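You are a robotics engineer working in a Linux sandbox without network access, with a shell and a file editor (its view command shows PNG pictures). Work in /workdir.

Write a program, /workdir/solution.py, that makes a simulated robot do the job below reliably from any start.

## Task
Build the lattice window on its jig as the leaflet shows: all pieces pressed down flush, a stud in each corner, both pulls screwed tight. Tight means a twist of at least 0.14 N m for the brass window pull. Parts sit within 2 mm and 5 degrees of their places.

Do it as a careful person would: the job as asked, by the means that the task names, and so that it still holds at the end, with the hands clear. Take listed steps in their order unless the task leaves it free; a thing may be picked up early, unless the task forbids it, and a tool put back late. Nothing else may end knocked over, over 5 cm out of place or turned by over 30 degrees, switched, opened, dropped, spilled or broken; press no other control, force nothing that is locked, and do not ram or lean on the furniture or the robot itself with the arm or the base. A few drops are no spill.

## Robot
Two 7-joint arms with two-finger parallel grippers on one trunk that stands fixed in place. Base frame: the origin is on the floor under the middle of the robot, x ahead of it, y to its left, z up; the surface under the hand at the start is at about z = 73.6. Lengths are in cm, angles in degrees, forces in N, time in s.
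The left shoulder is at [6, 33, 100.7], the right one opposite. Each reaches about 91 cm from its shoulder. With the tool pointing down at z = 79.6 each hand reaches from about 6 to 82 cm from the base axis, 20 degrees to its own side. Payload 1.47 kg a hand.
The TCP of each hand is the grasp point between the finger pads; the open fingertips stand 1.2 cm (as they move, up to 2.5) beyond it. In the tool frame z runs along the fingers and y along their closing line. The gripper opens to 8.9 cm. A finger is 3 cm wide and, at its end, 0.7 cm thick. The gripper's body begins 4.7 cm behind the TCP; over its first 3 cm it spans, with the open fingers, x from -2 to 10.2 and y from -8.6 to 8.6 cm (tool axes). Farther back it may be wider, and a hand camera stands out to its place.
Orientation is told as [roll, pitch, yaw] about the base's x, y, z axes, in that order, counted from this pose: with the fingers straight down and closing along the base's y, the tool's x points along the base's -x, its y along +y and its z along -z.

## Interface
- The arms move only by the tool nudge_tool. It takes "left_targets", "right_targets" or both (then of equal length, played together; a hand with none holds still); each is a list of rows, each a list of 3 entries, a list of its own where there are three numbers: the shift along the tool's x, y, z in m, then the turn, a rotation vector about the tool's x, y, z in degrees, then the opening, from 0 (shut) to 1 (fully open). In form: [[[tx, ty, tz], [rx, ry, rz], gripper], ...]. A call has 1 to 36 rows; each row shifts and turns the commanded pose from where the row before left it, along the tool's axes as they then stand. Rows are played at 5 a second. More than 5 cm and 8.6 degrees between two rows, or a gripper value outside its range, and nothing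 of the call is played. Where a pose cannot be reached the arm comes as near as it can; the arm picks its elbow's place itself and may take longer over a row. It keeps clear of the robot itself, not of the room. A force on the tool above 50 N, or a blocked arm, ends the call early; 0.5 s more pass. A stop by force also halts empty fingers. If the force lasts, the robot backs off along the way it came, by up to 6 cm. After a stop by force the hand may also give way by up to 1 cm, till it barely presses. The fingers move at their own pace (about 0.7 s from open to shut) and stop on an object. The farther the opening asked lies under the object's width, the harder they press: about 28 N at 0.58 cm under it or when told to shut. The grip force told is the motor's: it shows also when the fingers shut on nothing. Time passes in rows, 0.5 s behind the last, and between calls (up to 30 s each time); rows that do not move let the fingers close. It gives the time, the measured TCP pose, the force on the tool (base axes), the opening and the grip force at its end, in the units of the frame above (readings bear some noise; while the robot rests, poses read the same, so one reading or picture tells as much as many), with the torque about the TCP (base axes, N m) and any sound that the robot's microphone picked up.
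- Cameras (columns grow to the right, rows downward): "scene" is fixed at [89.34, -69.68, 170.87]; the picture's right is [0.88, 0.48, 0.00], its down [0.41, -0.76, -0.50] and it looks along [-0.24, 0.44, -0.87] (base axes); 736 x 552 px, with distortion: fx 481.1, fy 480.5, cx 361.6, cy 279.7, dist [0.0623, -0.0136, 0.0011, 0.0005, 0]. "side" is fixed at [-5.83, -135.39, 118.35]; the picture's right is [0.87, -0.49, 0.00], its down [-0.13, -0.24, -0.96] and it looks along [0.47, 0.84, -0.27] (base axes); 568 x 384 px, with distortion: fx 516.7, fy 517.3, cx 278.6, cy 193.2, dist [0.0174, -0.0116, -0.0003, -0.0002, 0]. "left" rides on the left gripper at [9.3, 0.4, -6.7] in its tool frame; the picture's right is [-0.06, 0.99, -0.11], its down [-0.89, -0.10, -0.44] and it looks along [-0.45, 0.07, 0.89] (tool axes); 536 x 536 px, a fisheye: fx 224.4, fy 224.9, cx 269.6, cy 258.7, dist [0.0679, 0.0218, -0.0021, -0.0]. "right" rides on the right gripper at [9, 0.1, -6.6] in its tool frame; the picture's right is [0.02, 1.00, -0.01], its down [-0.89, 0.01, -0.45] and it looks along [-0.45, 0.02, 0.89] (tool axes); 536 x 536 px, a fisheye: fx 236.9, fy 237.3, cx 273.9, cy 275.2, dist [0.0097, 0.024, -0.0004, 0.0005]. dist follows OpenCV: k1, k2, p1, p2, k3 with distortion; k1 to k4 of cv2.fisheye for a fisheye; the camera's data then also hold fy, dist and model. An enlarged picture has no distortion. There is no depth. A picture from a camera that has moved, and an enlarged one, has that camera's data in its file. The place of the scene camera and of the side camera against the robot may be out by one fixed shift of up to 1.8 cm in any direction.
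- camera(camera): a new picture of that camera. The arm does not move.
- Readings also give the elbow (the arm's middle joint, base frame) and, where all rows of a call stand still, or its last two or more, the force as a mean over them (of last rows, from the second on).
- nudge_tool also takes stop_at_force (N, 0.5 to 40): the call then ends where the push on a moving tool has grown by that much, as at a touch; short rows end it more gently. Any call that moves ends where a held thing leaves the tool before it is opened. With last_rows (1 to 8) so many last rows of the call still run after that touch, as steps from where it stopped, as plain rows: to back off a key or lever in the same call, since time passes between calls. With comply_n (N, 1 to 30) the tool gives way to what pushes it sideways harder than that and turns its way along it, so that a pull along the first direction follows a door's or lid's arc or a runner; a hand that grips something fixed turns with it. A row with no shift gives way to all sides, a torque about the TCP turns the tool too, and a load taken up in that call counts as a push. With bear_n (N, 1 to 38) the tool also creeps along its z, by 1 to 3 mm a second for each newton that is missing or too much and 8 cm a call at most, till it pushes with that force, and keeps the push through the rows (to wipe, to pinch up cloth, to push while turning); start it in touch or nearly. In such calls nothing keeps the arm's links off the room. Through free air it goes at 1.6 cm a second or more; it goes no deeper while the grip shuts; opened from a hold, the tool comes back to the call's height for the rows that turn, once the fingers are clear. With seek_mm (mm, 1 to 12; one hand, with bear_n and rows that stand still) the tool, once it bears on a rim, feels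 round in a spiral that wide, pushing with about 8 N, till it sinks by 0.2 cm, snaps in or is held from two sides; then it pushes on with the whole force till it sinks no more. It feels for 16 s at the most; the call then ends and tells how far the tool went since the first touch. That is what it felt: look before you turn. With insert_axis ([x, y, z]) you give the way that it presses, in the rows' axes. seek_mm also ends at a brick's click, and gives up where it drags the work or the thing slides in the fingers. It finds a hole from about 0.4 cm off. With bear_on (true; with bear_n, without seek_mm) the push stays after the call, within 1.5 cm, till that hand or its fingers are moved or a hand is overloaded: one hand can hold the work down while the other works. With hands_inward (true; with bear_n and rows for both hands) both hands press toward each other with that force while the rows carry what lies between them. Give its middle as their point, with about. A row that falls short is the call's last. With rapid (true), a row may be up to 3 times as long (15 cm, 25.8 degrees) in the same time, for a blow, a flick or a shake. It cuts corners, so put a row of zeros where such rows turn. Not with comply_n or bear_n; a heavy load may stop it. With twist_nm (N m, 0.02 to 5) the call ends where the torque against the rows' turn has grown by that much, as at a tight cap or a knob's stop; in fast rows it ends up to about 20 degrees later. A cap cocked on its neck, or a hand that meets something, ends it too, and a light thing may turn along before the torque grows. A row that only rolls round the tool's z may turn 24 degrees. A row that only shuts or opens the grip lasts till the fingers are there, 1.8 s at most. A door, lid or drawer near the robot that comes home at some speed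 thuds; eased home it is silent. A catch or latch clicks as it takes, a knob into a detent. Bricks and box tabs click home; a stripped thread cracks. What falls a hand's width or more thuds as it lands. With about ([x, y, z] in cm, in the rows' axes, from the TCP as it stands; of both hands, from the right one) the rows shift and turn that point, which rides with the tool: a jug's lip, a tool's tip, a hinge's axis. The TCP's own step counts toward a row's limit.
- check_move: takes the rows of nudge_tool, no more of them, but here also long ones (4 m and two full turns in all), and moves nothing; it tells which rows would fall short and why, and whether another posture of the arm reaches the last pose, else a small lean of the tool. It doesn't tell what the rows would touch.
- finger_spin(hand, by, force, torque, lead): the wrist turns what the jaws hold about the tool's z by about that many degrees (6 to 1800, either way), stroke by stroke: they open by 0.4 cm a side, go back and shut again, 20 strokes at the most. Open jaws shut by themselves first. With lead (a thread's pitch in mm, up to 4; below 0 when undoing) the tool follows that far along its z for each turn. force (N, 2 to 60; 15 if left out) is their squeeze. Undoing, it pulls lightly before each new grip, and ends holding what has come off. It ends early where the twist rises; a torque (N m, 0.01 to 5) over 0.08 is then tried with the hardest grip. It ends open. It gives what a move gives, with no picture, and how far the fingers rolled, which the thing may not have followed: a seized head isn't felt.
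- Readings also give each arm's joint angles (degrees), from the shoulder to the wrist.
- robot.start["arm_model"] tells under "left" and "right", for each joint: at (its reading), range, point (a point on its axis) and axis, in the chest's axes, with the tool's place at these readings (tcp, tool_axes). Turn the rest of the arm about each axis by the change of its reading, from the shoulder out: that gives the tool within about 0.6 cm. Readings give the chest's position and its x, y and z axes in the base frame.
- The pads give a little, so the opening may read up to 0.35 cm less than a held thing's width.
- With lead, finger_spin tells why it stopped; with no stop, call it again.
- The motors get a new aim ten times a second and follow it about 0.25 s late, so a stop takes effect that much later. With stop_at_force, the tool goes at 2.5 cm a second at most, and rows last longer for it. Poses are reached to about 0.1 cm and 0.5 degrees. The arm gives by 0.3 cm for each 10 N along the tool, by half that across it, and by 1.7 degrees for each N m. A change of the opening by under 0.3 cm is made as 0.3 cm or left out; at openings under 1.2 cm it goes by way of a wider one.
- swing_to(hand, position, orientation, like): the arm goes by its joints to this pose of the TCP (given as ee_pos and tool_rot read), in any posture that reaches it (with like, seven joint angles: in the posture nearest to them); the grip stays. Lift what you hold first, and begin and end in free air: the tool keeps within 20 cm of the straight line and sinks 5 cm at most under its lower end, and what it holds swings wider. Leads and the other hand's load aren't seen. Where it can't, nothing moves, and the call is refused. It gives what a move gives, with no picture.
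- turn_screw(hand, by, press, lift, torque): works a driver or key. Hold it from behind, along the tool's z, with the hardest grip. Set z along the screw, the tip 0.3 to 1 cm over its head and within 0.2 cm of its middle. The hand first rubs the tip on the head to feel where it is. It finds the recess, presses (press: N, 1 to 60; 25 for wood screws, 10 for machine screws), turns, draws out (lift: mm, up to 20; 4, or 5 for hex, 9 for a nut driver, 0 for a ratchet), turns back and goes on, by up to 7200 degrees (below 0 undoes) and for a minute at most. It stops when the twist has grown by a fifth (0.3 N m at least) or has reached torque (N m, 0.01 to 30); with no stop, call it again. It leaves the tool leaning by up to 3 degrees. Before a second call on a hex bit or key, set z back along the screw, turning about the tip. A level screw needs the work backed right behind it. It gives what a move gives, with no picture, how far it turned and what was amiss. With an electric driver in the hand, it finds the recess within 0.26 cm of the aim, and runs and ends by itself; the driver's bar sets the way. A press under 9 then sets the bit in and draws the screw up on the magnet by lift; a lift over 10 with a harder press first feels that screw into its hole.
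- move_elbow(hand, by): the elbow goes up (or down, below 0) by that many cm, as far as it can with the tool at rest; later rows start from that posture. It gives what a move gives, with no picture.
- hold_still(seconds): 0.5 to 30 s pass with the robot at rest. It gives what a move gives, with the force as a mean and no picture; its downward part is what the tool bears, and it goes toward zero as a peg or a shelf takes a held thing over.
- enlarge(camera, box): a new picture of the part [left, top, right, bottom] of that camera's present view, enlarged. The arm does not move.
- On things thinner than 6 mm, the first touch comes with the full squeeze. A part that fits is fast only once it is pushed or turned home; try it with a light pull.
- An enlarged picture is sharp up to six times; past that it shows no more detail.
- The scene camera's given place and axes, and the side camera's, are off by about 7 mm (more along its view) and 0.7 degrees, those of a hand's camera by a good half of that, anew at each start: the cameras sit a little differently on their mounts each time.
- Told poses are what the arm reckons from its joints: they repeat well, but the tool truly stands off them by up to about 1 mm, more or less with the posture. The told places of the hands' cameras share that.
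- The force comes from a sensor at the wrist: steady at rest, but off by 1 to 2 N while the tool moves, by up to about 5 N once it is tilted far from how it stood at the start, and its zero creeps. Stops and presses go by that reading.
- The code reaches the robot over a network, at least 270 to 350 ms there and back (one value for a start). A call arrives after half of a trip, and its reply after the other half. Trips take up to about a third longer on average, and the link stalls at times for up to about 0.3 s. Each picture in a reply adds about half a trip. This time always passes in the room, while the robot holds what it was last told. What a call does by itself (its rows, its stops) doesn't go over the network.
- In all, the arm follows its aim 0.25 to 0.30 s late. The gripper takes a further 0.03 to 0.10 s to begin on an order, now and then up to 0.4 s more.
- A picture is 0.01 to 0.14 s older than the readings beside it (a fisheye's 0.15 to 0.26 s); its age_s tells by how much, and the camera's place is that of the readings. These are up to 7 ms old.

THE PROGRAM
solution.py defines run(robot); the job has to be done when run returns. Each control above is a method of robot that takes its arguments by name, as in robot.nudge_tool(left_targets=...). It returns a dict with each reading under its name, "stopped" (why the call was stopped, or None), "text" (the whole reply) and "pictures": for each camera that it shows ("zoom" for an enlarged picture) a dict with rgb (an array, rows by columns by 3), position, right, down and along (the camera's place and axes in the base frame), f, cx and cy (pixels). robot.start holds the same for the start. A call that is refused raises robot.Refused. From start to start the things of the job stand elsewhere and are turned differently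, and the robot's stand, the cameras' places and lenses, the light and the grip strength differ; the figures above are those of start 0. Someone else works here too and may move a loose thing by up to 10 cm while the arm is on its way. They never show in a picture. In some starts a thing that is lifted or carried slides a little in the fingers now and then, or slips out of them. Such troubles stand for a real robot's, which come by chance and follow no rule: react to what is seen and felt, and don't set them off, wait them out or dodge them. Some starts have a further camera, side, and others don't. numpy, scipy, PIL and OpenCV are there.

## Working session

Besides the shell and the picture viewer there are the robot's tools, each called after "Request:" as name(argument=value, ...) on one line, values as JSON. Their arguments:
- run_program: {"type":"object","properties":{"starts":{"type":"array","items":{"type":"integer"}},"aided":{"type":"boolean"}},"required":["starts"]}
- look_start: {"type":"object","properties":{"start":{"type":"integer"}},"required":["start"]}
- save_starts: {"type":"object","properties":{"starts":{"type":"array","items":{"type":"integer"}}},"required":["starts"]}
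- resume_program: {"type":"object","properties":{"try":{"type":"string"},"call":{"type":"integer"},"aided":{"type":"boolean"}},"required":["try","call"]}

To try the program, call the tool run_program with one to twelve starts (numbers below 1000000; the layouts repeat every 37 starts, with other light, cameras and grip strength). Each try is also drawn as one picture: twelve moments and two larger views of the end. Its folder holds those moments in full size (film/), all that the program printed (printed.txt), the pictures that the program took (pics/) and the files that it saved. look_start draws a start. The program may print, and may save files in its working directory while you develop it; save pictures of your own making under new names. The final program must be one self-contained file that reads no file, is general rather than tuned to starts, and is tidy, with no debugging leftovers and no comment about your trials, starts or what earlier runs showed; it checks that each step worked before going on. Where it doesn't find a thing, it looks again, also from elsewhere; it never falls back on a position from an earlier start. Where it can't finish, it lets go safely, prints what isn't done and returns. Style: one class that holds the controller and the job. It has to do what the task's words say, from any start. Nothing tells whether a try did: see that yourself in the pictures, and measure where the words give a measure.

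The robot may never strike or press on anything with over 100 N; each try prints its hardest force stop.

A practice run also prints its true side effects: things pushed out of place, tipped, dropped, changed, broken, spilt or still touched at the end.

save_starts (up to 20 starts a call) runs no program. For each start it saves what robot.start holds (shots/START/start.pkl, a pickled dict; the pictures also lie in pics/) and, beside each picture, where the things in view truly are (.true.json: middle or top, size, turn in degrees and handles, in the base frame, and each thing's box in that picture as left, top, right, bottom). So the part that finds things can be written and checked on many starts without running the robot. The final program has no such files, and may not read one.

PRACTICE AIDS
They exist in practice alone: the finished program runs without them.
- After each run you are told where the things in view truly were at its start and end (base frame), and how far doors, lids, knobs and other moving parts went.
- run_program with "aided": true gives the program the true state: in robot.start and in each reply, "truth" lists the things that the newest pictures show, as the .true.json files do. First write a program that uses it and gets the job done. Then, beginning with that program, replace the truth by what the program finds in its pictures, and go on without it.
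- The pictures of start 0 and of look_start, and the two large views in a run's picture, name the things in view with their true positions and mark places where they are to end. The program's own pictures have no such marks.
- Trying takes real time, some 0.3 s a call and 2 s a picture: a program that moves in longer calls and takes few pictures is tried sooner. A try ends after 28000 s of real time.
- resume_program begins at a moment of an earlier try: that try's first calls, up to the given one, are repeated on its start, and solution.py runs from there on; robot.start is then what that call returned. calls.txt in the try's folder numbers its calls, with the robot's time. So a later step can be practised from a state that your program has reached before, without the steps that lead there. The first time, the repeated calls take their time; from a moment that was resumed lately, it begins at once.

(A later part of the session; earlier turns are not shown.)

View /workdir/m1.png

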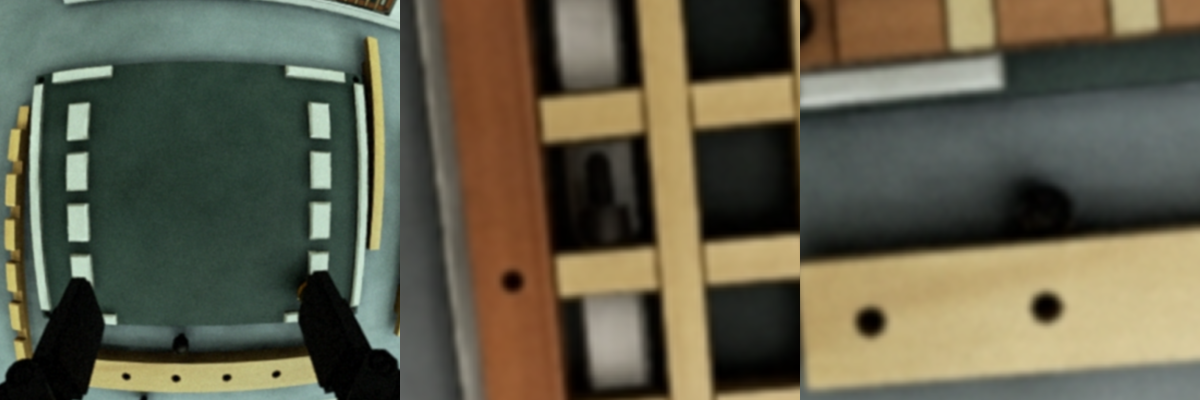

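```bash
cd /workdir && wc -l src/*.py && cat src/f_control.py
```

```text
   102 src/a_geometry.py
   109 src/b_models.py
   181 src/c_vision.py
   365 src/d_finding.py
    87 src/e_room.py
   365 src/f_control.py
   391 src/g_pieces.py
   222 src/h_small.py
   142 src/i_job.py
  1964 total
# ---------------------------------------------------------------- the robot and its job

class WindowBuilder:
    """Drives the two arms and builds the window."""

    def __init__(self, robot):
        self.robot = robot
        self.reading = robot.start
        self.aim = {hand: self.tool(hand) for hand in HANDS}
        self.opening = {hand: FULL_OPENING for hand in HANDS}
        self.lens = {hand: make_view(robot.camera(camera=hand)["pictures"][hand]) for hand in HANDS}
        self.mount = {hand: inverse(self.tool(hand)) @ self.lens[hand].told for hand in HANDS}
        self.mount_error = {hand: np.eye(4) for hand in HANDS}
        self.table = 73.6
        self.jig = None
        self.jig_for = {}
        self.leaflet = None
        self.things = []
        self.active = None
        self.setbacks = 0
        self.chance = np.random.default_rng(0)

    # ------------------------------------------------------------ moving

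    def tool(self, hand):
        """The measured pose of a hand's tool."""
        pose = shift(*self.reading[hand + "_ee_pos"])
        angles = self.reading[hand + "_tool_rot"]
        pose[:3, :3] = Rotation.from_euler("xyz", angles, degrees=True).as_matrix()
        return pose @ DOWN

    def force(self, hand):
        return np.array(self.reading[hand + "_contact_force"])

    def shoulder(self, hand):
        joint = self.robot.start["arm_model"][hand]["point"][0]
        return np.add(self.robot.start["chest position"], joint)

    def bearing(self, hand, pose):
        """The direction from the shoulder to the wrist."""
        return heading(apply(pose, [0, 0, -24.7]) - self.shoulder(hand))

    def rows(self, hand, poses):
        steps = [inverse(a) @ b for a, b in zip([self.aim[hand]] + poses, poses)]
        opening = float(np.clip(self.opening[hand] / FULL_OPENING, 0, 1))
        return [[(step[:3, 3] / 100).tolist(), turn_of(step).tolist(), opening] for step in steps]

    def play(self, hand, poses, **options):
        """Moves through poses, one a row. Gives why the robot stopped early, or None."""
        for first in range(0, len(poses), 36):
            start, part = self.aim[hand], poses[first:first + 36]
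            targets = {hand + "_targets": self.rows(hand, part)}
            self.reading = self.robot.nudge_tool(**targets, **options)
            self.aim[hand], stopped = part[-1], self.reading["stopped"]
            log("  SOUND", self.reading["sound"]) if self.reading.get("sound") else None
            if "bear_n" in options:
                self.aim[hand] = self.tool(hand)
            elif stopped:
                self.aim[hand] = self.nearest_on_path(hand, [start] + part)
            elif norm(self.force(hand)) < 8 and not self.arrived(hand):
                self.aim[hand], stopped = self.tool(hand), "the pose is out of reach"
            if stopped:
                log("  STOP", stopped[:90], self.tool(hand)[:3, 3] - self.table * Z, (part[-1] - self.tool(hand))[:3, 3]) if "asked" not in stopped and "seek_mm" not in options else None
                return stopped
        return None

    def nearest_on_path(self, hand, poses):
        """Where the aim lies after a stop: on the rows' line, as far as the tool got."""
        tool = self.tool(hand)
        path = [poses[0]] + [pose for a, b in zip(poses, poses[1:]) for pose in blend(a, b, 20)]
        gaps = [norm((pose - tool)[:3] * [5, 5, 5, 1]) for pose in path]
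        return path[int(np.argmin(gaps))] if min(gaps) < 0.4 else tool

    def line(self, hand, goal, step=2.0, rest=0, **options):
        """A straight move, so many cm a row, then so many rows at rest."""
        change = inverse(self.aim[hand]) @ goal
        count = max(norm(change[:3, 3]) / step, norm(turn_of(change)) / min(8, 4 * step), 1)
        poses = blend(self.aim[hand], goal, int(np.ceil(count)))
        return self.play(hand, poses + [goal] * rest, **options)

    def arc(self, hand, start, goal, step):
        """Poses from start to goal that turn the wrist the way its last joint allows."""
        leans = [turn_between(-Z, pose[:3, 2]) for pose in (start, goal)]
        yaws = [heading(-(turn(-lean) @ pose)[:3, 0]) for lean, pose in zip(leans, (start, goal))]
        twists = [HANDS[hand] * self.reading[hand + "_joint angles"][6], 0]
        for index, pose in enumerate((start, goal)):
            near = self.bearing(hand, pose) + 180 + twists[index]
            yaws[index] = near + wrap(yaws[index] - near)
        ends = [np.r_[pose[:3, 3], lean, yaw] for pose, lean, yaw in zip((start, goal), leans, yaws)]
        change = ends[1] - ends[0]
        count = max(norm(change[:3]) / step, (norm(change[3:6]) + abs(change[6])) / 8, 1)
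        return [shift(*at[:3]) @ turn(at[3:6]) @ turn(at[6] * Z) @ DOWN
                for at in np.linspace(*ends, int(np.ceil(count)) + 1)[1:]]

    def headroom(self, pose, points):
        """How far points of a tool stay from the leaflet and from the table's far edge, up to 3 cm."""
        if self.leaflet is None:
            return np.full(2, 3.0)
        points = apply(pose, points)
        x, y, z = apply(inverse(self.leaflet), points).T
        gaps = np.maximum(0.53 * z - 0.85 * x, np.maximum(np.abs(y) - 22.5, z - 29))
        return np.minimum([gaps.min(), self.jig[0, 3] + 36 - points[:, 0].max()], 3)

    def travel(self, hand, goal, clearance=9.0, step=3.5, load=()):
        """Rises over the table, draws back as far as the leaflet demands, crosses over and sinks."""
        ends = self.aim[hand], goal
        over = [raised(pose, max(0, self.table + clearance - pose[2, 3])) for pose in ends]
        points = np.vstack([hand_points(FULL_OPENING), *load])
        enough = np.minimum(*[self.headroom(pose, points) for pose in over]) - 0.3
        for limit in max(pose[0, 3] for pose in ends) - np.arange(0, 25, 3):
            back = [shift(min(0, max(limit, 42) - pose[0, 3]), 0, 0) @ pose for pose in over]
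            crossing = (spaced(over[0], back[0], step) + self.arc(hand, *back, step)
                        + spaced(back[1], over[1], step))
            if all((self.headroom(pose, points) > enough).all() for pose in crossing):
                break
        log("  DETOUR", limit - max(pose[0, 3] for pose in ends), enough, np.min([self.headroom(pose, points) for pose in crossing], 0)) if limit < max(pose[0, 3] for pose in ends) else None
        path = spaced(ends[0], over[0], 2) + crossing + spaced(over[1], goal, 2)
        return self.play(hand, path + [goal] * 2) or self.realign(hand)

    def realign(self, hand):
        """In free air, moves the tool back onto its aim if stops have let the two drift apart."""
        if self.arrived(hand, 0.25):
            return None
        log("  realign", (self.tool(hand) - self.aim[hand])[:3, 3])
        goal, self.aim[hand] = self.aim[hand], self.tool(hand)
        return self.play(hand, [goal] * 3)

    def arrived(self, hand, distance=1.0, angle=4.0):
        error = inverse(self.aim[hand]) @ self.tool(hand)
        return norm(error[:3, 3]) < distance and norm(turn_of(error)) < angle

    def settle(self, hand, goal):
        """Comes down onto a pose by a clear step, since the arm ignores very small ones."""
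        for _ in range(3):
            stopped = self.line(hand, raised(goal, 0.35), 1.0) or self.play(hand, [goal] * 3)
            if stopped:
                return stopped
            if self.arrived(hand, 0.075, 0.45):
                break
            self.aim[hand] = blend(goal, self.tool(hand), 5)[3]
        return None

    def grip(self, hand, opening):
        """Moves the fingers and gives the opening that they reach."""
        self.opening[hand] = opening
        self.play(hand, [self.aim[hand]] * 2)
        return self.reading[hand + "_width"]

    def swing(self, hand, goal):
        """Goes by the joints, into the posture with the elbow up."""
        angles = Rotation.from_matrix((goal @ DOWN)[:3, :3]).as_euler("xyz", degrees=True)
        like = [-HANDS[hand] * self.bearing(hand, goal), 0, 0, 110, 0, 70, 0]
        try:
            self.reading = self.robot.swing_to(hand=hand, position=goal[:3, 3].tolist(),
                                               orientation=angles.tolist(), like=like)
        except self.robot.Refused:
            log("swing refused")
            return self.travel(hand, goal)
        self.aim[hand] = self.tool(hand)
        return self.reading["stopped"]

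    def park(self, hand):
        """Takes a hand out of the way, high in front of its own shoulder."""
        home = tool_pose([40, 38 * HANDS[hand], 103], 180)
        self.travel(hand, home, clearance=16, step=4.5)
        joints = self.reading[hand + "_joint angles"]
        if max(abs(joints[2]), abs(joints[4])) > 30:
            self.swing(hand, home)

    def use(self, hand):
        """One hand works at a time, the other one waits parked; an arm that has wound up is unwound."""
        if self.active not in (None, hand):
            self.park(self.active)
        if abs(self.reading[hand + "_joint angles"][0]) > 130 and self.opening[hand] > 0:
            log("  UNWIND", hand, self.reading[hand + "_joint angles"])
            self.park(hand)
        self.active = hand
        self.place_jig(self.jig_for.get(hand, self.jig))

    def place_jig(self, jig):
        self.jig = jig
        for thing in self.built():
            thing.pose = jig @ thing.place

    # ------------------------------------------------------------ looking

    def look(self, hand, at=None, half=160):
        """A view from a hand's camera: all of it, or enlarged around a point.

        An enlargement that comes out coarse is taken again, farther from the fisheye's rim.
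        """
        lens = self.lens[hand]
        size = lens.clear.shape[0]
        if at is None:
            view = make_view(self.robot.camera(camera=hand)["pictures"][hand])
            rows, columns = np.indices(view.clear.shape)
            view.clear = np.hypot(columns - view.lens["cx"], rows - view.lens["cy"]) < 0.485 * size
        else:
            pixel = project(lens, at, self.tool(hand) @ self.mount[hand] @ self.mount_error[hand])
            for inset in (half, half + 60):
                u, v = np.clip(pixel, inset, size - inset).astype(int).tolist()
                reply = self.robot.enlarge(camera=hand, box=[u - half, v - half, u + half, v + half])
                view = make_view(reply["pictures"]["zoom"])
                if view.lens["f"] > 0.8 * lens.lens["f"]:
                    break
                log("  coarse") if len(_V) < 9 else None
        view.tool = view.told @ inverse(self.mount[hand])
        view.pose = view.told @ self.mount_error[hand]
        fingers = silhouette(view, hand_solids(self.reading[hand + "_width"]), view.tool)
        view.clear &= ~grown(fingers, int(2 + 0.012 * view.lens["f"]))
        keep(self, view)
        return view

    def look_down(self, hand, x, y, height=29.0, half=160, at=None):
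        """A view from straight above a point, or from as near to that as the arm reaches."""
        self.use(hand)
        self.opening[hand] = FULL_OPENING
        at = [x + 5, y, self.table] if at is None else at
        goal = tool_pose([x - 5.3, y, self.table + height - 9.8], 180, 25)
        for _ in range(50):
            if self.stretch(hand, goal) > 61 or self.headroom(goal, hand_points(FULL_OPENING)).min() < 2.5:
                goal[:2, 3] += 0.02 * (self.shoulder(hand) - goal[:3, 3])[:2]
        while self.stretch(hand, goal) < 19 or goal[0, 3] < 30:
            goal[0, 3] += 1
        self.travel(hand, goal, step=4.5)
        return self.look(hand, None if half is None else at, half)

    def stretch(self, hand, pose):
        """The distance from the shoulder to the wrist joint; the arm spans 64.7 at most."""
        x, y, z = apply(inverse(pose), self.shoulder(hand))
        return np.hypot(np.hypot(x, y) - 7.6, z + 24.7)

    def locate_jig(self):
        """Finds the jig, and calibrates each hand's camera on it."""
        for hand, x, y in (("right", 62, -5), ("left", 62, 20), ("right", 62, -30), ("left", 50, 0)):
            view = self.look_down(hand, x, y, 31, None)
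            jig, share = find_jig(view, self.table + BOARD)
            log("jig", jig[:3, 3], heading(jig[:3, 0]), share)
            if share > 0.6:
                self.jig = shift(*jig[:3, 3]) @ turn(heading(jig[:3, 0]) * Z)
                self.table = self.jig[2, 3] - BOARD
                if all(self.calibrate_hand(side) for side in HANDS):
                    return True
        return False

    def calibrate_hand(self, hand):
        """Views the guides from three sides and feels for the height of the board."""
        x, y, z = self.jig[:3, 3]
        x = min(x, 67)
        views = [self.look_down(hand, x, y, 26, None)]
        for twist in (-80, 80):
            spot = [x - 4, y + 4 * HANDS[hand], z + 13]
            yaw = self.bearing(hand, tool_pose(spot, 0)) + 180 + twist
            self.travel(hand, tool_pose(spot, yaw))
            views.append(self.look(hand))
        self.jig, _, share = calibrate(views, self.jig, 1.0)
        if share < 0.6:
            return False
        grid = apply(self.jig, plan_grid((-12, 12), (-10, 10), 0, 0.25))
        empty = sample(views[0].masks["warm"], project(views[0], grid + 1.5 * Z)) < 0.5
        room = np.minimum(ndimage.distance_transform_edt(np.pad(empty, 1))[1:-1, 1:-1] * 0.25, 6)
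        worth = room - 0.05 * norm(grid - self.shoulder(hand), axis=2)
        worth[norm(grid[..., :2] - self.shoulder(hand)[:2], axis=2) > 70] -= 10
        spot = grid[np.unravel_index(worth.argmax(), worth.shape)]
        self.opening[hand] = 1.2
        self.travel(hand, tool_pose(spot + 4.5 * Z, 180))
        if not self.line(hand, tool_pose(spot + 0.5 * Z, 180), 0.2, stop_at_force=3):
            return False
        log("touch", self.jig[2, 3], self.tool(hand)[2, 3] - tip_depth(1.2))
        self.jig[2, 3] = self.tool(hand)[2, 3] - tip_depth(1.2)
        self.table = self.jig[2, 3] - BOARD
        self.line(hand, raised(self.aim[hand], 7))
        self.opening[hand] = FULL_OPENING
        self.jig, self.mount_error[hand], share = calibrate(views, self.jig, 0.01)
        log("calibrated", hand, self.jig[:3, 3], heading(self.jig[:3, 0]), self.mount_error[hand][:3, 3], turn_of(self.mount_error[hand]), share)
        self.jig_for[hand] = self.jig
        return share > 0.6

    def survey_views(self, stray):
        """Overlapping views from above of the whole table, from spots that stray by so much."""
        x, y = self.jig[:2, 3] + self.chance.uniform(-stray, stray, 2)
        spots = {"left": [(4, 5), (-17, 8), (-17, 32), (4, 24), (2, 44)],
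                 "right": [(4, -12), (-17, -12), (-17, -36), (4, -30), (0, -50)]}
        return [self.look_down(hand, x + dx, y + dy)
                for hand in sorted(HANDS, key=lambda hand: hand != self.active)
                for dx, dy in spots[hand]]

    def survey(self):
        """Finds every loose thing anew, with a second look from other spots if one is missing."""
        for stray in (min(2 * self.setbacks, 5), 6):
            self.search(self.survey_views(stray))
            if not any(self.missing(shape) for shape in (RACK, *PIECES, STUD, PULL)):
                return

    def search(self, views):
        """Finds the loose things in views of the whole table, also those that left the window."""
        x, y = self.jig[:2, 3]
        area = (min(x - 30, 34), x + 38), (y - 78, y + 75)
        leaflet = find_leaflet(views, self.jig)
        if leaflet is not None:
            self.leaflet = leaflet
            for view in views:
                view.clear &= ~silhouette(view, LEAFLET, leaflet)
        before = [thing for thing in self.things if thing.place is None]
        self.things = [thing for thing in self.built() if still_there(views, thing, self.others(thing))]
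        for height, level in ((0, True), (0.4, False), (1.7, False), (3, False)):
            wanted = [shape for shape in (RACK, *PIECES) for _ in range(self.missing(shape))]
            self.things += find_wooden(views, wanted, self.things, *area, self.table + height, level)
        for thing in self.loose(*PIECES) if self.setbacks else ():
            if not any(other.shape is thing.shape and unmoved(thing, other) for other in before):
                self.inspect_piece(thing)
        for shape in (PULL, STUD):
            guesses = turned_guesses(views, shape, self.things, *area, self.table)
            self.confirm(shape, guesses, [thing for thing in before if thing.shape is shape])
        log("survey missing", [(s.name, self.missing(s)) for s in [RACK] + [s for s, _ in STEPS] if self.missing(s)], "views", views[0].index)

    def nearer_hand(self, point):
        return min(HANDS, key=lambda hand: norm(point - self.shoulder(hand)) - 5 * (hand == self.active))

    def inspect_piece(self, thing):
        """Finds which way up a piece lies that has moved, from above and from both sides."""
        shape, middle, along = thing.shape, apply(thing.pose, HEIGHT / 2 * Z), thing.pose[:3, 0]
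        hand, others = self.nearer_hand(middle), self.others(thing)
        views = [self.look_down(hand, *(middle + side * np.cross(Z, along))[:2], 20, 150, middle)
                 for side in (-15, 0, 15)]
        flat = shift(*middle[:2], self.table) @ turn(heading(along) * Z)
        level = [fit_wooden(views, shape, rolled(shape, flat, quarters), others) for quarters in range(4)]
        askew = [fit_wooden(views, shape, shift(*middle) @ turn(angle * along) @ shift(*-middle) @ thing.pose,
                            others, level=False) for angle in range(0, 360, 45)]
        thing.pose, _ = max(level + [(pose, score - 0.12) for pose, score in askew], key=lambda fit: fit[1])
        log("inspect piece", shape.name, middle, np.array([f[1] for f in level + askew]), "->", quarters_of(thing.pose), thing.pose[2, :3], "view", views[0].index)

    def confirm(self, shape, guesses, before):
        """Keeps the studs or pulls that are seen where they were, and looks closely for the rest."""
        for thing in before:
            if any(score > 0.3 and norm((head - head_of(thing)) * [1, 1, 0.2]) < 0.6
                   for score, head in guesses):
                self.things.append(thing)
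        guesses = sorted(guesses + [(0.4, head_of(thing)) for thing in before], key=lambda guess: -guess[0])
        for _, head in guesses[:self.missing(shape) + 2 * len(before) + 2 + 2 * self.setbacks]:
            thing = Record(shape=shape, pose=axis_pose(shape, head, Z), place=None)
            if self.missing(shape) and self.plausible(thing, 2.5) and self.inspect(thing):
                self.things.append(thing)

    def plausible(self, thing, leeway):
        """Whether a stud or pull rests on something, and is not one that is already known."""
        points = corners_of(thing.shape, thing.pose)
        resting = min(points[:, 2].min() - self.table, gap_to(self.obstacles(thing), points)) < leeway
        return resting and all(norm((head_of(other) - head_of(thing))[:2]) > 0.7 * thing.shape.width
                               for other in self.others(thing) if other.shape is thing.shape)

    def inspect(self, thing):
        """Finds just how a stud or pull lies, from three close views; tells whether it is there."""
        shape, head = thing.shape, head_of(thing)
        hand = self.nearer_hand(head)
        views = [self.look_down(hand, head[0] + dx, head[1] + dy, 18.5, 60, head)
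                 for dx, dy in ((-8, -8), (4, 0), (-8, 8))]
        thing.pose, score = fit_turned(views, shape, head, self.others(thing), self.table)
        log("inspect", shape.name, head_of(thing) - self.table * Z, thing.pose[:3, 2], score, "views", views[0].index)
        lowest = corners_of(shape, thing.pose)[:, 2].min()
        for floor in (self.table, self.jig[2, 3]):
            if abs(floor - lowest) < 0.25:
                thing.pose = raised(thing.pose, floor - lowest)
        return score > 0.7 - 0.01 * self.setbacks and self.plausible(thing, 0.8)
```

```bash
cd /workdir && cat src/g_pieces.py
```

```text
    # ------------------------------------------------------------ planning

    def obstacles(self, *ignored):
        things = [thing for thing in self.things if all(thing is not other for other in ignored)]
        return np.array(jig_prisms(self.jig) + [part for thing in things for part in prisms_of(thing)])

    def others(self, thing):
        return [other for other in self.things if other is not thing]

    def built(self):
        return [thing for thing in self.things if thing.place is not None]

    def loose(self, *shapes):
        return [thing for shape in shapes for thing in self.things
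                if thing.shape is shape and thing.place is None]

    def free(self, shape):
        """The places that still wait for a shape."""
        return [place for kind, places in STEPS if kind is shape for place in places
                if all(thing.place is not place for thing in self.things)]

    def missing(self, shape):
        return (1 if shape is RACK else len(self.free(shape))) - len(self.loose(shape))

    def on_jig(self, thing):
        points = corners_of(thing.shape, inverse(self.jig) @ thing.pose)
        return ((np.abs(points[:, :2]) < [12.2, 16.2]).all(1) & (points[:, 2] > 0)).mean() > 0.25

    def perched(self, thing):
        """Whether a piece lies on something other than the table."""
        return apply(thing.pose, HEIGHT / 2 * Z)[2] > self.table + 1.5

    def strain(self, hand, pose):
        """A cost that grows near the limits of the arm, and is infinite beyond them."""
        stretch = self.stretch(hand, pose)
        if not 17 < stretch < 64:
            return np.inf
        shoulder = apply(inverse(pose), self.shoulder(hand))
        twist, bend = abs(heading(-shoulder)), np.degrees(np.arccos(-shoulder[2] / norm(shoulder)))
        if twist > 150 or bend < 25 or self.headroom(pose, hand_points(4.0))[0] < 1:
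            return np.inf
        return 0.25 * max(0, stretch - 61.5) ** 2 + 0.03 * max(0, twist - 110) + 0.15 * max(0, 38 - bend)

    def best_opening(self, pose, width, obstacles, spares=(1.6, 1.1, 0.7, 0.45)):
        """The opening that leaves the fingers the most play at a grasp, and that play."""
        options = []
        for spare in spares:
            opening = round(width + spare, 2)
            points = apply(pose, hand_points(opening))
            floor = points[:, 2].min() - self.table + 0.15
            options.append((min(gap_to(obstacles, points), spare / 2, floor, 0.5), opening))
            if options[-1][0] >= min(spare / 2, 0.5):
                break
        return max(options)[::-1]

    def whim(self):
        """A random cost that makes the robot try other ways after setbacks."""
        return self.chance.uniform(0, max(self.setbacks - 1, 0))

    def piece_grasps(self, thing):
        """The ways in which either hand can take a piece as it lies."""
        shape, obstacles, grasps = thing.shape, self.obstacles(thing), []
        quarters = quarters_of(thing.pose)
        lying = inverse(rolled(shape, np.eye(4), quarters))
        width, height = (HEIGHT, shape.width) if quarters % 2 else (shape.width, HEIGHT)
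        depths = (1.35, 0.95, 0.65) if shape.length > 25 else (1.05, 0.65)
        for along, yaw, pitch in itertools.product(shape.teeth, (0, 180), (0, 10, 19, 28)):
            pose = thing.pose @ lying @ bar_grasp(along, yaw, pitch, 1.0, height)
            strains = {hand: self.strain(hand, pose) for hand in HANDS}
            for depth in depths if min(strains.values()) < np.inf else ():
                hold = lying @ bar_grasp(along, yaw, pitch, depth, height)
                opening, play = self.best_opening(thing.pose @ hold, width, obstacles)
                cost = (0.12 * abs(along) + 0.04 * pitch + 2.5 * (depths[0] - depth)
                        + 40 * max(0, 0.45 - play) ** 2 + self.sight_cost(shape, hold) + self.whim())
                grasps += [Record(hand=hand, hold=hold, width=width, opening=opening, cost=cost + strain)
                           for hand, strain in strains.items() if play > 0.04 and strain < np.inf]
                if play >= 0.45:
                    break
        grasps.sort(key=lambda grasp: grasp.cost)
        return self.relays(shape, grasps, quarters) if quarters else grasps

    def relays(self, shape, grasps, quarters):
        """The ways to take a rolled piece the right way up, in the air, from the hand that lifts it."""
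        relays, points = [], hand_points(5.0)[::2]
        for first, along, yaw, pitch in itertools.product(grasps[:16], shape.teeth, (0, 180), (0, 10, 22)):
            hand, hold = "left" if first.hand == "right" else "right", bar_grasp(along, yaw, pitch, 1.05)
            if abs(along - apply(first.hold, 2 * Z)[0]) > 19:
                continue
            if cdist(apply(hold, points), apply(first.hold, points)).min() < 5:
                continue
            meetings = []
            for spin, side in itertools.product((0, -25, 25, 180, 155, 205), (1, -1)):
                meeting = (shift(48, 0, self.table + 19) @ turn(spin * Z)
                           @ turn(side * (90 if quarters == 2 else 45) * X)
                           @ shift(-(along + first.hold[0, 3]) / 2, 0, 0))
                poses = {first.hand: meeting @ first.hold, hand: meeting @ hold}
                if all(pose[1, 2] * HANDS[name] < -0.4 and pose[2, 2] < 0.1 for name, pose in poses.items()):
                    meetings.append((sum(self.strain(*item) for item in poses.items()), meeting))
            strain, meeting = min(meetings, key=operator.itemgetter(0), default=(np.inf, None))
            if strain < np.inf:
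                cost = first.cost + strain + 0.12 * abs(along) + 0.04 * pitch + self.sight_cost(shape, hold)
                relays.append(Record(hand=hand, hold=hold, width=shape.width, cost=cost,
                                     first=first, meeting=meeting))
        return sorted(relays, key=lambda relay: relay.cost)

    def sight_cost(self, shape, hold):
        """A cost for holding a short piece such that the camera can't well see its end."""
        return 0.06 * max(0, self.end_view("right", shape, hold) - 15) * (shape.length < 25)

    def piece_plan(self, shape, grasps, place):
        """The best of the grasps to set a piece into a place, tipped if the place is far off."""
        best = Record(cost=np.inf)
        for grasp in grasps:
            if grasp.cost >= best.cost:
                break
            for end in (place, place @ turn(180 * Z)):
                for lean in (0, 7, 13, 19, 25, 30) if shape.length > 25 else (0,):
                    target = tipped(shape, end, lean * np.sign(end[0, 1]))
                    pose = self.jig @ target @ grasp.hold
                    cost = grasp.cost + 0.13 * lean + self.strain(grasp.hand, raised(pose, 1))
                    if cost < best.cost:
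                        best = Record(cost=cost, grasp=grasp, place=place, target=target, lean=lean)
        return best

    def next_piece(self, shape):
        """Shares the free places out among the loose pieces, and gives the easiest move.

        A piece that lies on something comes first. One that no hand can both lift
        and place is laid on top of the lattice, for the other hand to fetch.
        """
        things, places = self.loose(shape), self.free(shape)
        grasps = [self.piece_grasps(thing) for thing in things]
        plans = [[self.piece_plan(shape, ways, place) for place in places] for ways in grasps]
        costs = np.array([[min(plan.cost, 30) + 0.0005 * norm(thing.pose - self.jig @ place) ** 2
                           - 40 * self.perched(thing) + 100 * (not ways)
                           for plan, place in zip(row, places)]
                          for row, thing, ways in zip(plans, things, grasps)])
        row, column = min(zip(*linear_sum_assignment(costs)), key=lambda pair: costs[pair])
        plan = plans[row][column]
        if plan.cost > 12 and shape.length < 25 and not self.on_jig(things[row]):
            stage = min((shift(0, y, HEIGHT) for y in LONG_TEETH[1:-1]),
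                        key=lambda stage: abs((self.jig @ stage)[1, 3]))
            detour = self.piece_plan(shape, grasps[row], stage)
            if detour.cost + 8 < plan.cost:
                plan, detour.place = detour, None
        return things[row], plan

    # ------------------------------------------------------------ the wooden pieces

    def sight_loose(self, hand, thing):
        """Looks at a thing from just above it; gives its pose, or None if it isn't there."""
        shape, others = thing.shape, self.others(thing)
        if shape.turned:
            view = self.look(hand, head_of(thing), 90)
            image = evidence(view, shape, others)
            pose, score = track_turned(view, image, shape, thing.pose)
            sharp = score > (0.55 if norm(pose - thing.pose) < 0.2 else 0.8)
            head = apply(thing.pose, shape.solids[-1])
            inside = silhouette(view, [head[head[:, 2] > head_of(thing)[2]]])
            filled = (image[inside] > -0.5).sum() > (0.85 - 0.04 * self.setbacks) * inside.sum()
        else:
            view = self.look(hand)
            pose, score = fit_wooden([view], shape, thing.pose, others)
            sharp = score > 0.6
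            filled = self.setbacks and fill_of([view], shape, thing.pose) > 0.98 - 0.03 * self.setbacks
        log("  seen", (pose - thing.pose)[:3, 3], turn_of(inverse(thing.pose) @ pose), score, filled) if score < 0.85 or norm((pose - thing.pose)[:3, 3]) > 0.2 else None
        return pose if sharp else thing.pose if filled else None

    def end_view(self, hand, shape, hold):
        """How far off the vertical a hand's camera sees the nearer end of a held piece."""
        camera = (hold @ self.mount[hand])[:3, 3]
        return min(angle_between(camera - [end * shape.length / 2, 0, HEIGHT], Z) for end in (1, -1))

    def take(self, thing, grasp):
        """Comes down on a thing with two looks on the way, grips it and lifts it."""
        hand = grasp.hand
        log("take", thing.shape.name, hand, apply(grasp.hold, 2.5 * Z), round(angle_between((thing.pose @ grasp.hold)[:3, 2], -Z)), grasp.opening)
        self.use(hand)
        self.opening[hand] = grasp.opening
        stopped = self.travel(hand, backed(thing.pose @ grasp.hold, 6.5))
        seen = None if stopped else self.sight_loose(hand, thing)
        if seen is None:
            return False
        thing.pose, pose = seen, seen @ grasp.hold
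        if self.settle(hand, backed(pose, 2.2)) or self.sight_loose(hand, thing) is None:
            return False
        stopped = self.line(hand, pose, 0.4, rest=1, stop_at_force=5)
        held = False
        if not stopped or norm((self.tool(hand) - pose)[:3, 3]) < 0.25:
            self.grip(hand, 0.0)
            held = self.holds(grasp)
            if not held:
                self.grip(hand, max(self.reading[hand + "_width"] + 0.5, grasp.opening))
        log("  closed", (stopped or "")[:60], self.reading[hand + "_width"], (self.tool(hand) - pose)[:3, 3])
        lifts = [backed(self.aim[hand], rise) for rise in (0.3, 0.8, 1.5, 2.5, 3.7, 5)]
        return not self.play(hand, lifts) and held

    def hand_over(self, thing, relay):
        """Passes a held piece to the other hand, which so holds it the right way up."""
        giver, hand, shape = relay.first.hand, relay.hand, thing.shape
        hold = self.sight_held_piece(giver, self.look(giver), thing, relay.first.hold)
        goal = relay.meeting @ relay.hold
        self.opening[hand] = shape.width + 2.5
        if (self.travel(giver, relay.meeting @ hold, clearance=17, load=corners_of(shape, inverse(hold)))
                or self.travel(hand, goal @ shift(0, 0, -9), clearance=17)
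                or self.line(hand, goal, 0.5, rest=1, stop_at_force=8)
                or abs(self.grip(hand, 0.0) - shape.width) > 0.4):
            giver, hand = hand, giver
        log("  handed", hand, self.reading["stopped"], [self.reading[h + k] for h in HANDS for k in ("_width", "_contact_force")])
        self.grip(giver, 5.0)
        self.line(giver, self.aim[giver] @ shift(0, 0, -9))
        self.active = giver
        self.use(hand)
        return hand == relay.hand

    def add_piece(self, shape):
        """Moves one loose piece of a shape on towards its place; tells whether that worked."""
        thing, plan = self.next_piece(shape)
        log("plan", shape.name, plan.cost, *((plan.target[:3, 3], plan.lean) if plan.cost < np.inf else ()))
        if plan.cost == np.inf:
            self.drag(thing)
            return self.forget(thing)
        if quarters_of(thing.pose):
            held = self.take(thing, plan.grasp.first) and self.hand_over(thing, plan.grasp)
        else:
            held = self.take(thing, plan.grasp)
        done = held and self.set_piece(thing, plan) and (plan.place is None or self.press_piece(thing))
        return done or self.forget(thing)

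    def forget(self, thing):
        """Drops what is known of a thing after a failed move, and reports that failure."""
        self.things = self.others(thing)
        return False

    def holds(self, grasp):
        return abs(self.reading[grasp.hand + "_width"] - grasp.width) < 0.45

    def sight_jig(self, view, hidden):
        """The jig's pose as this view shows it, from its guides and the pieces already on it."""
        built = self.built()
        loose = [thing for thing in self.things if thing.place is None or thing.shape.turned]
        hidden = hidden | grown(covered(view, loose) | covered(view, loose, "dark"), 3)
        sights = [(view, GUIDES, hidden | grown(covered(view, built), 2))]
        solids = [apply(thing.place, solid) for thing in built if not thing.shape.turned
                  for solid in thing.shape.solids]
        if solids:
            sights.append((view, Record(solids=solids, material="warm", spacing=0.4), hidden))
        jig, share = fit_outlines(sights, self.jig, [0.2, 0.2, 0.02, 0.1, 0.1, 0.3], (0.35, 0.2, 0.12))
        log("  jig seen", (jig - self.jig)[:3, 3], turn_of(inverse(self.jig) @ jig), share)
        return jig if share > 0.45 else self.jig

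    def sight_held_piece(self, hand, view, thing, hold):
        """How the hand truly holds a piece, which may have slid or swung in the fingers."""
        shape = thing.shape
        sights = [(view, shape, grown(covered(view, self.others(thing)), 1))]
        guess = view.tool @ inverse(hold)
        pose, share = fit_outlines(sights, guess, [0.3, 0, 0, 0, 0, 0.5], (0.6, 0.3, 0.15))
        log("  in hand", (hold @ inverse(view.tool) @ pose)[:3, 3], turn_of(hold @ inverse(view.tool) @ pose), share)
        if share > 0.8:
            slid = abs((inverse(guess) @ pose)[0, 3])
            return inverse(pose) @ view.tool if slid > 0.012 * self.end_view(hand, shape, hold) else hold
        for slide, swing in itertools.product((0, -1, 1), (0, -5, 5, -11, 11)):
            guess = view.tool @ shift(slide, 0, 2) @ turn(swing * Y) @ shift(0, 0, -2) @ inverse(hold)
            fit = fit_outlines(sights, guess, [0.6, 0.05, 0.3, 0.5, 4, 0.5], (0.6, 0.4, 0.25, 0.12))
            pose, share = max((pose, share), fit, key=lambda fit: fit[1])
        log("  SLID", (hold @ inverse(view.tool) @ pose)[:3, 3], turn_of(hold @ inverse(view.tool) @ pose), share)
        return inverse(pose) @ view.tool if share > 0.8 else hold

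    def set_piece(self, thing, plan):
        """Carries a held piece over its place, lines it up by sight, lowers it and lets go."""
        hand, hold, shape = plan.grasp.hand, plan.grasp.hold, thing.shape
        long = shape.length > 25
        hover = 1.6 if long else 2.4
        over = raised(self.jig @ plan.target @ hold, hover + 2)
        if self.travel(hand, over, step=3.0, load=corners_of(shape, inverse(hold))):
            return False
        for attempt in range(3):
            if not self.holds(plan.grasp):
                return False
            view = self.look(hand)
            hold = self.sight_held_piece(hand, view, thing, plan.grasp.hold)
            thing.pose = view.tool @ inverse(hold)
            stray = self.chance.uniform(-0.1, 0.1, 2) * (attempt + self.setbacks > 1)
            goal = self.sight_jig(view, ~view.clear) @ shift(*stray, 0) @ plan.target @ hold
            self.settle(hand, raised(goal, hover))
            self.line(hand, raised(goal, -0.1), 0.2, stop_at_force=8 if long else 5)
            left = (self.tool(hand) - goal)[2, 3] if long else self.seek(hand, goal, 0.3)
            log("  lowered", "left", left, (self.tool(hand) - goal)[:2, 3], self.reading[hand + "_contact_force"], self.reading.get("sound"))
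            if left < 0.6 or attempt == 2:
                break
            self.line(hand, raised(goal, hover + 1), 1.0, rest=2)
        held = self.holds(plan.grasp)
        self.release(hand, shape.width + (1.5 if plan.lean else 0.9))
        if held:
            thing.place, thing.pose = plan.place, self.jig @ plan.target
            self.place_jig(self.jig)
        return held

    def seek(self, hand, goal, enough):
        """Bears down and feels round until a held part sinks in; gives the height left to the goal."""
        idle, down = self.force(hand), (-goal[2, :3]).tolist()
        for _ in range(3):
            if (self.tool(hand) - goal)[2, 3] > enough:
                before = (self.tool(hand) - goal)[:3, 3] # log
                if not self.play(hand, [self.aim[hand]] * 2, bear_n=8, seek_mm=5, insert_axis=down):
                    self.relax(hand, idle)
                log("  SOUGHT", before, (self.tool(hand) - goal)[:3, 3], (self.reading["stopped"] or "")[30:40], self.force(hand) - idle)
        return (self.tool(hand) - goal)[2, 3]

    def relax(self, hand, idle):
        """Gives way until the hand hardly pushes on anything."""
        for _ in range(5):
            push = self.force(hand) - idle
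            if norm(push) > 2.5:
                self.play(hand, [shift(*push / max(norm(push) / 0.7, 18)) @ self.aim[hand]] * 2)
                self.aim[hand] = self.tool(hand)

    def release(self, hand, opening, rise=3.0):
        self.grip(hand, opening)
        self.line(hand, backed(self.aim[hand], rise), 0.8)

    def fingertips_on(self, frame, points, obstacles, room):
        """The easiest hand, and its pose in a level frame, to set shut fingertips on one of the points."""
        options, pitches = [(np.inf, None, None)], (0, 10, 20, 30, 38)
        for hand, point, yaw, pitch in itertools.product(HANDS, points, range(0, 360, 30), pitches):
            pose = tool_pose(point, yaw, pitch) @ shift(1.4 if pitch else 0, 0, -tip_depth(0))
            strain = self.strain(hand, frame @ pose)
            if strain < np.inf and gap_to(obstacles, apply(frame @ pose, hand_points(0.0))) > room:
                swing = norm(turn_of(inverse(self.aim[hand]) @ frame @ pose))
                cost = 0.002 * pitch ** 2 + 0.01 * swing + 0.3 * norm(point[:2]) + 2 * (hand != self.active)
                options.append((strain + cost, hand, pose))
        return min(options, key=operator.itemgetter(0))[1:]

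    def press(self, thing, point):
        """Presses shut fingertips on a point of a built-in part; gives how proud of it they stop.

        A part that sticks in its seat is pressed harder, one that lies on top of it is not.
        """
        obstacles = np.array([part for part in self.obstacles(thing)
                              if part[7] > apply(thing.pose, point)[2] + 0.1] + jig_prisms(self.jig))
        hand, pose = self.fingertips_on(thing.pose, [point], obstacles, 0.4)
        if hand is None:
            return np.nan
        self.use(hand)
        pose = thing.pose @ pose
        self.opening[hand] = 0.0
        self.travel(hand, raised(pose, 1.8))
        for force in (12, 25):
            self.line(hand, raised(pose, -0.5 - force / 7), 0.35, stop_at_force=force)
            proud = apply(self.tool(hand), hand_points(0.0))[:, 2].min() - apply(thing.pose, point)[2]
            log("  press", hand, apply(thing.place, point), "pitch", angle_between(pose[:3, 2], -Z), "proud", proud, self.reading[hand + "_contact_force"], self.reading.get("sound")) if abs(proud) > 0.07 or thing.shape.turned else None
            if not 0.08 < proud < (1.2 if thing.shape is STUD else 0.4):
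                break
        self.line(hand, raised(self.aim[hand], 2), 1.0)
        return proud

    def drag(self, thing):
        """Slides a thing that no hand can grasp into the open, under shut fingertips."""
        shape, obstacles = thing.shape, self.obstacles(thing)
        corners = corners_of(shape, thing.pose)
        middle = head_of(thing) if shape.turned else apply(thing.pose, HEIGHT / 2 * Z)
        along = thing.pose[:3, 2 if shape.turned else 0]
        frame = shift(*middle[:2], corners[:, 2].max()) @ turn(heading(along) * Z)

        def worth(move):
            gaps = [gap_to(obstacles, corners + share * move) for share in (0.25, 0.5, 0.75, 1)]
            remote = norm((middle + move - self.jig[:3, 3] + 5 * X) * [1, 0.5, 0])
            tips_over = shape.width < 1.5 and norm(np.cross(along, move)) > 0.3 * norm(move)
            return (min(gaps[-1], 1.5) + 5 * min(0, *gaps) - 0.7 * tips_over
                    - 0.1 * (0.5 * norm(move) + remote + self.whim()))

        move = max((distance * (frame @ turn(yaw * Z))[:3, 0]
                    for distance in (1.5, 2.5, 4, 5.5) for yaw in np.arange(0, 360, 7.5)), key=worth)
        points = box((0,) if shape.turned else shape.teeth, (0, -0.4, 0.4), (0,))
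        hand, pose = self.fingertips_on(frame, points, obstacles, 0.15)
        log("DRAG", shape.name, middle, move, hand)
        if hand is None:
            return
        self.use(hand)
        self.opening[hand] = 0.0
        self.travel(hand, raised(frame @ pose, 1.5))
        self.line(hand, raised(frame @ pose, -1.5), 0.2, stop_at_force=3)
        self.line(hand, shift(*move) @ self.aim[hand], 0.15, rest=1, bear_n=3)
        log("  dragged", self.reading[hand + "_contact_force"], (self.tool(hand) - frame @ pose)[:3, 3])
        self.line(hand, raised(self.aim[hand], 2), 0.4)

    def press_piece(self, thing):
        """Presses a piece down near both ends; tells whether it is flush there."""
        ends = [[sign * (thing.shape.length / 2 - 3.5), 0, HEIGHT] for sign in (1, -1)]
        return not any(abs(self.press(thing, end)) > FLUSH for end in ends)
```

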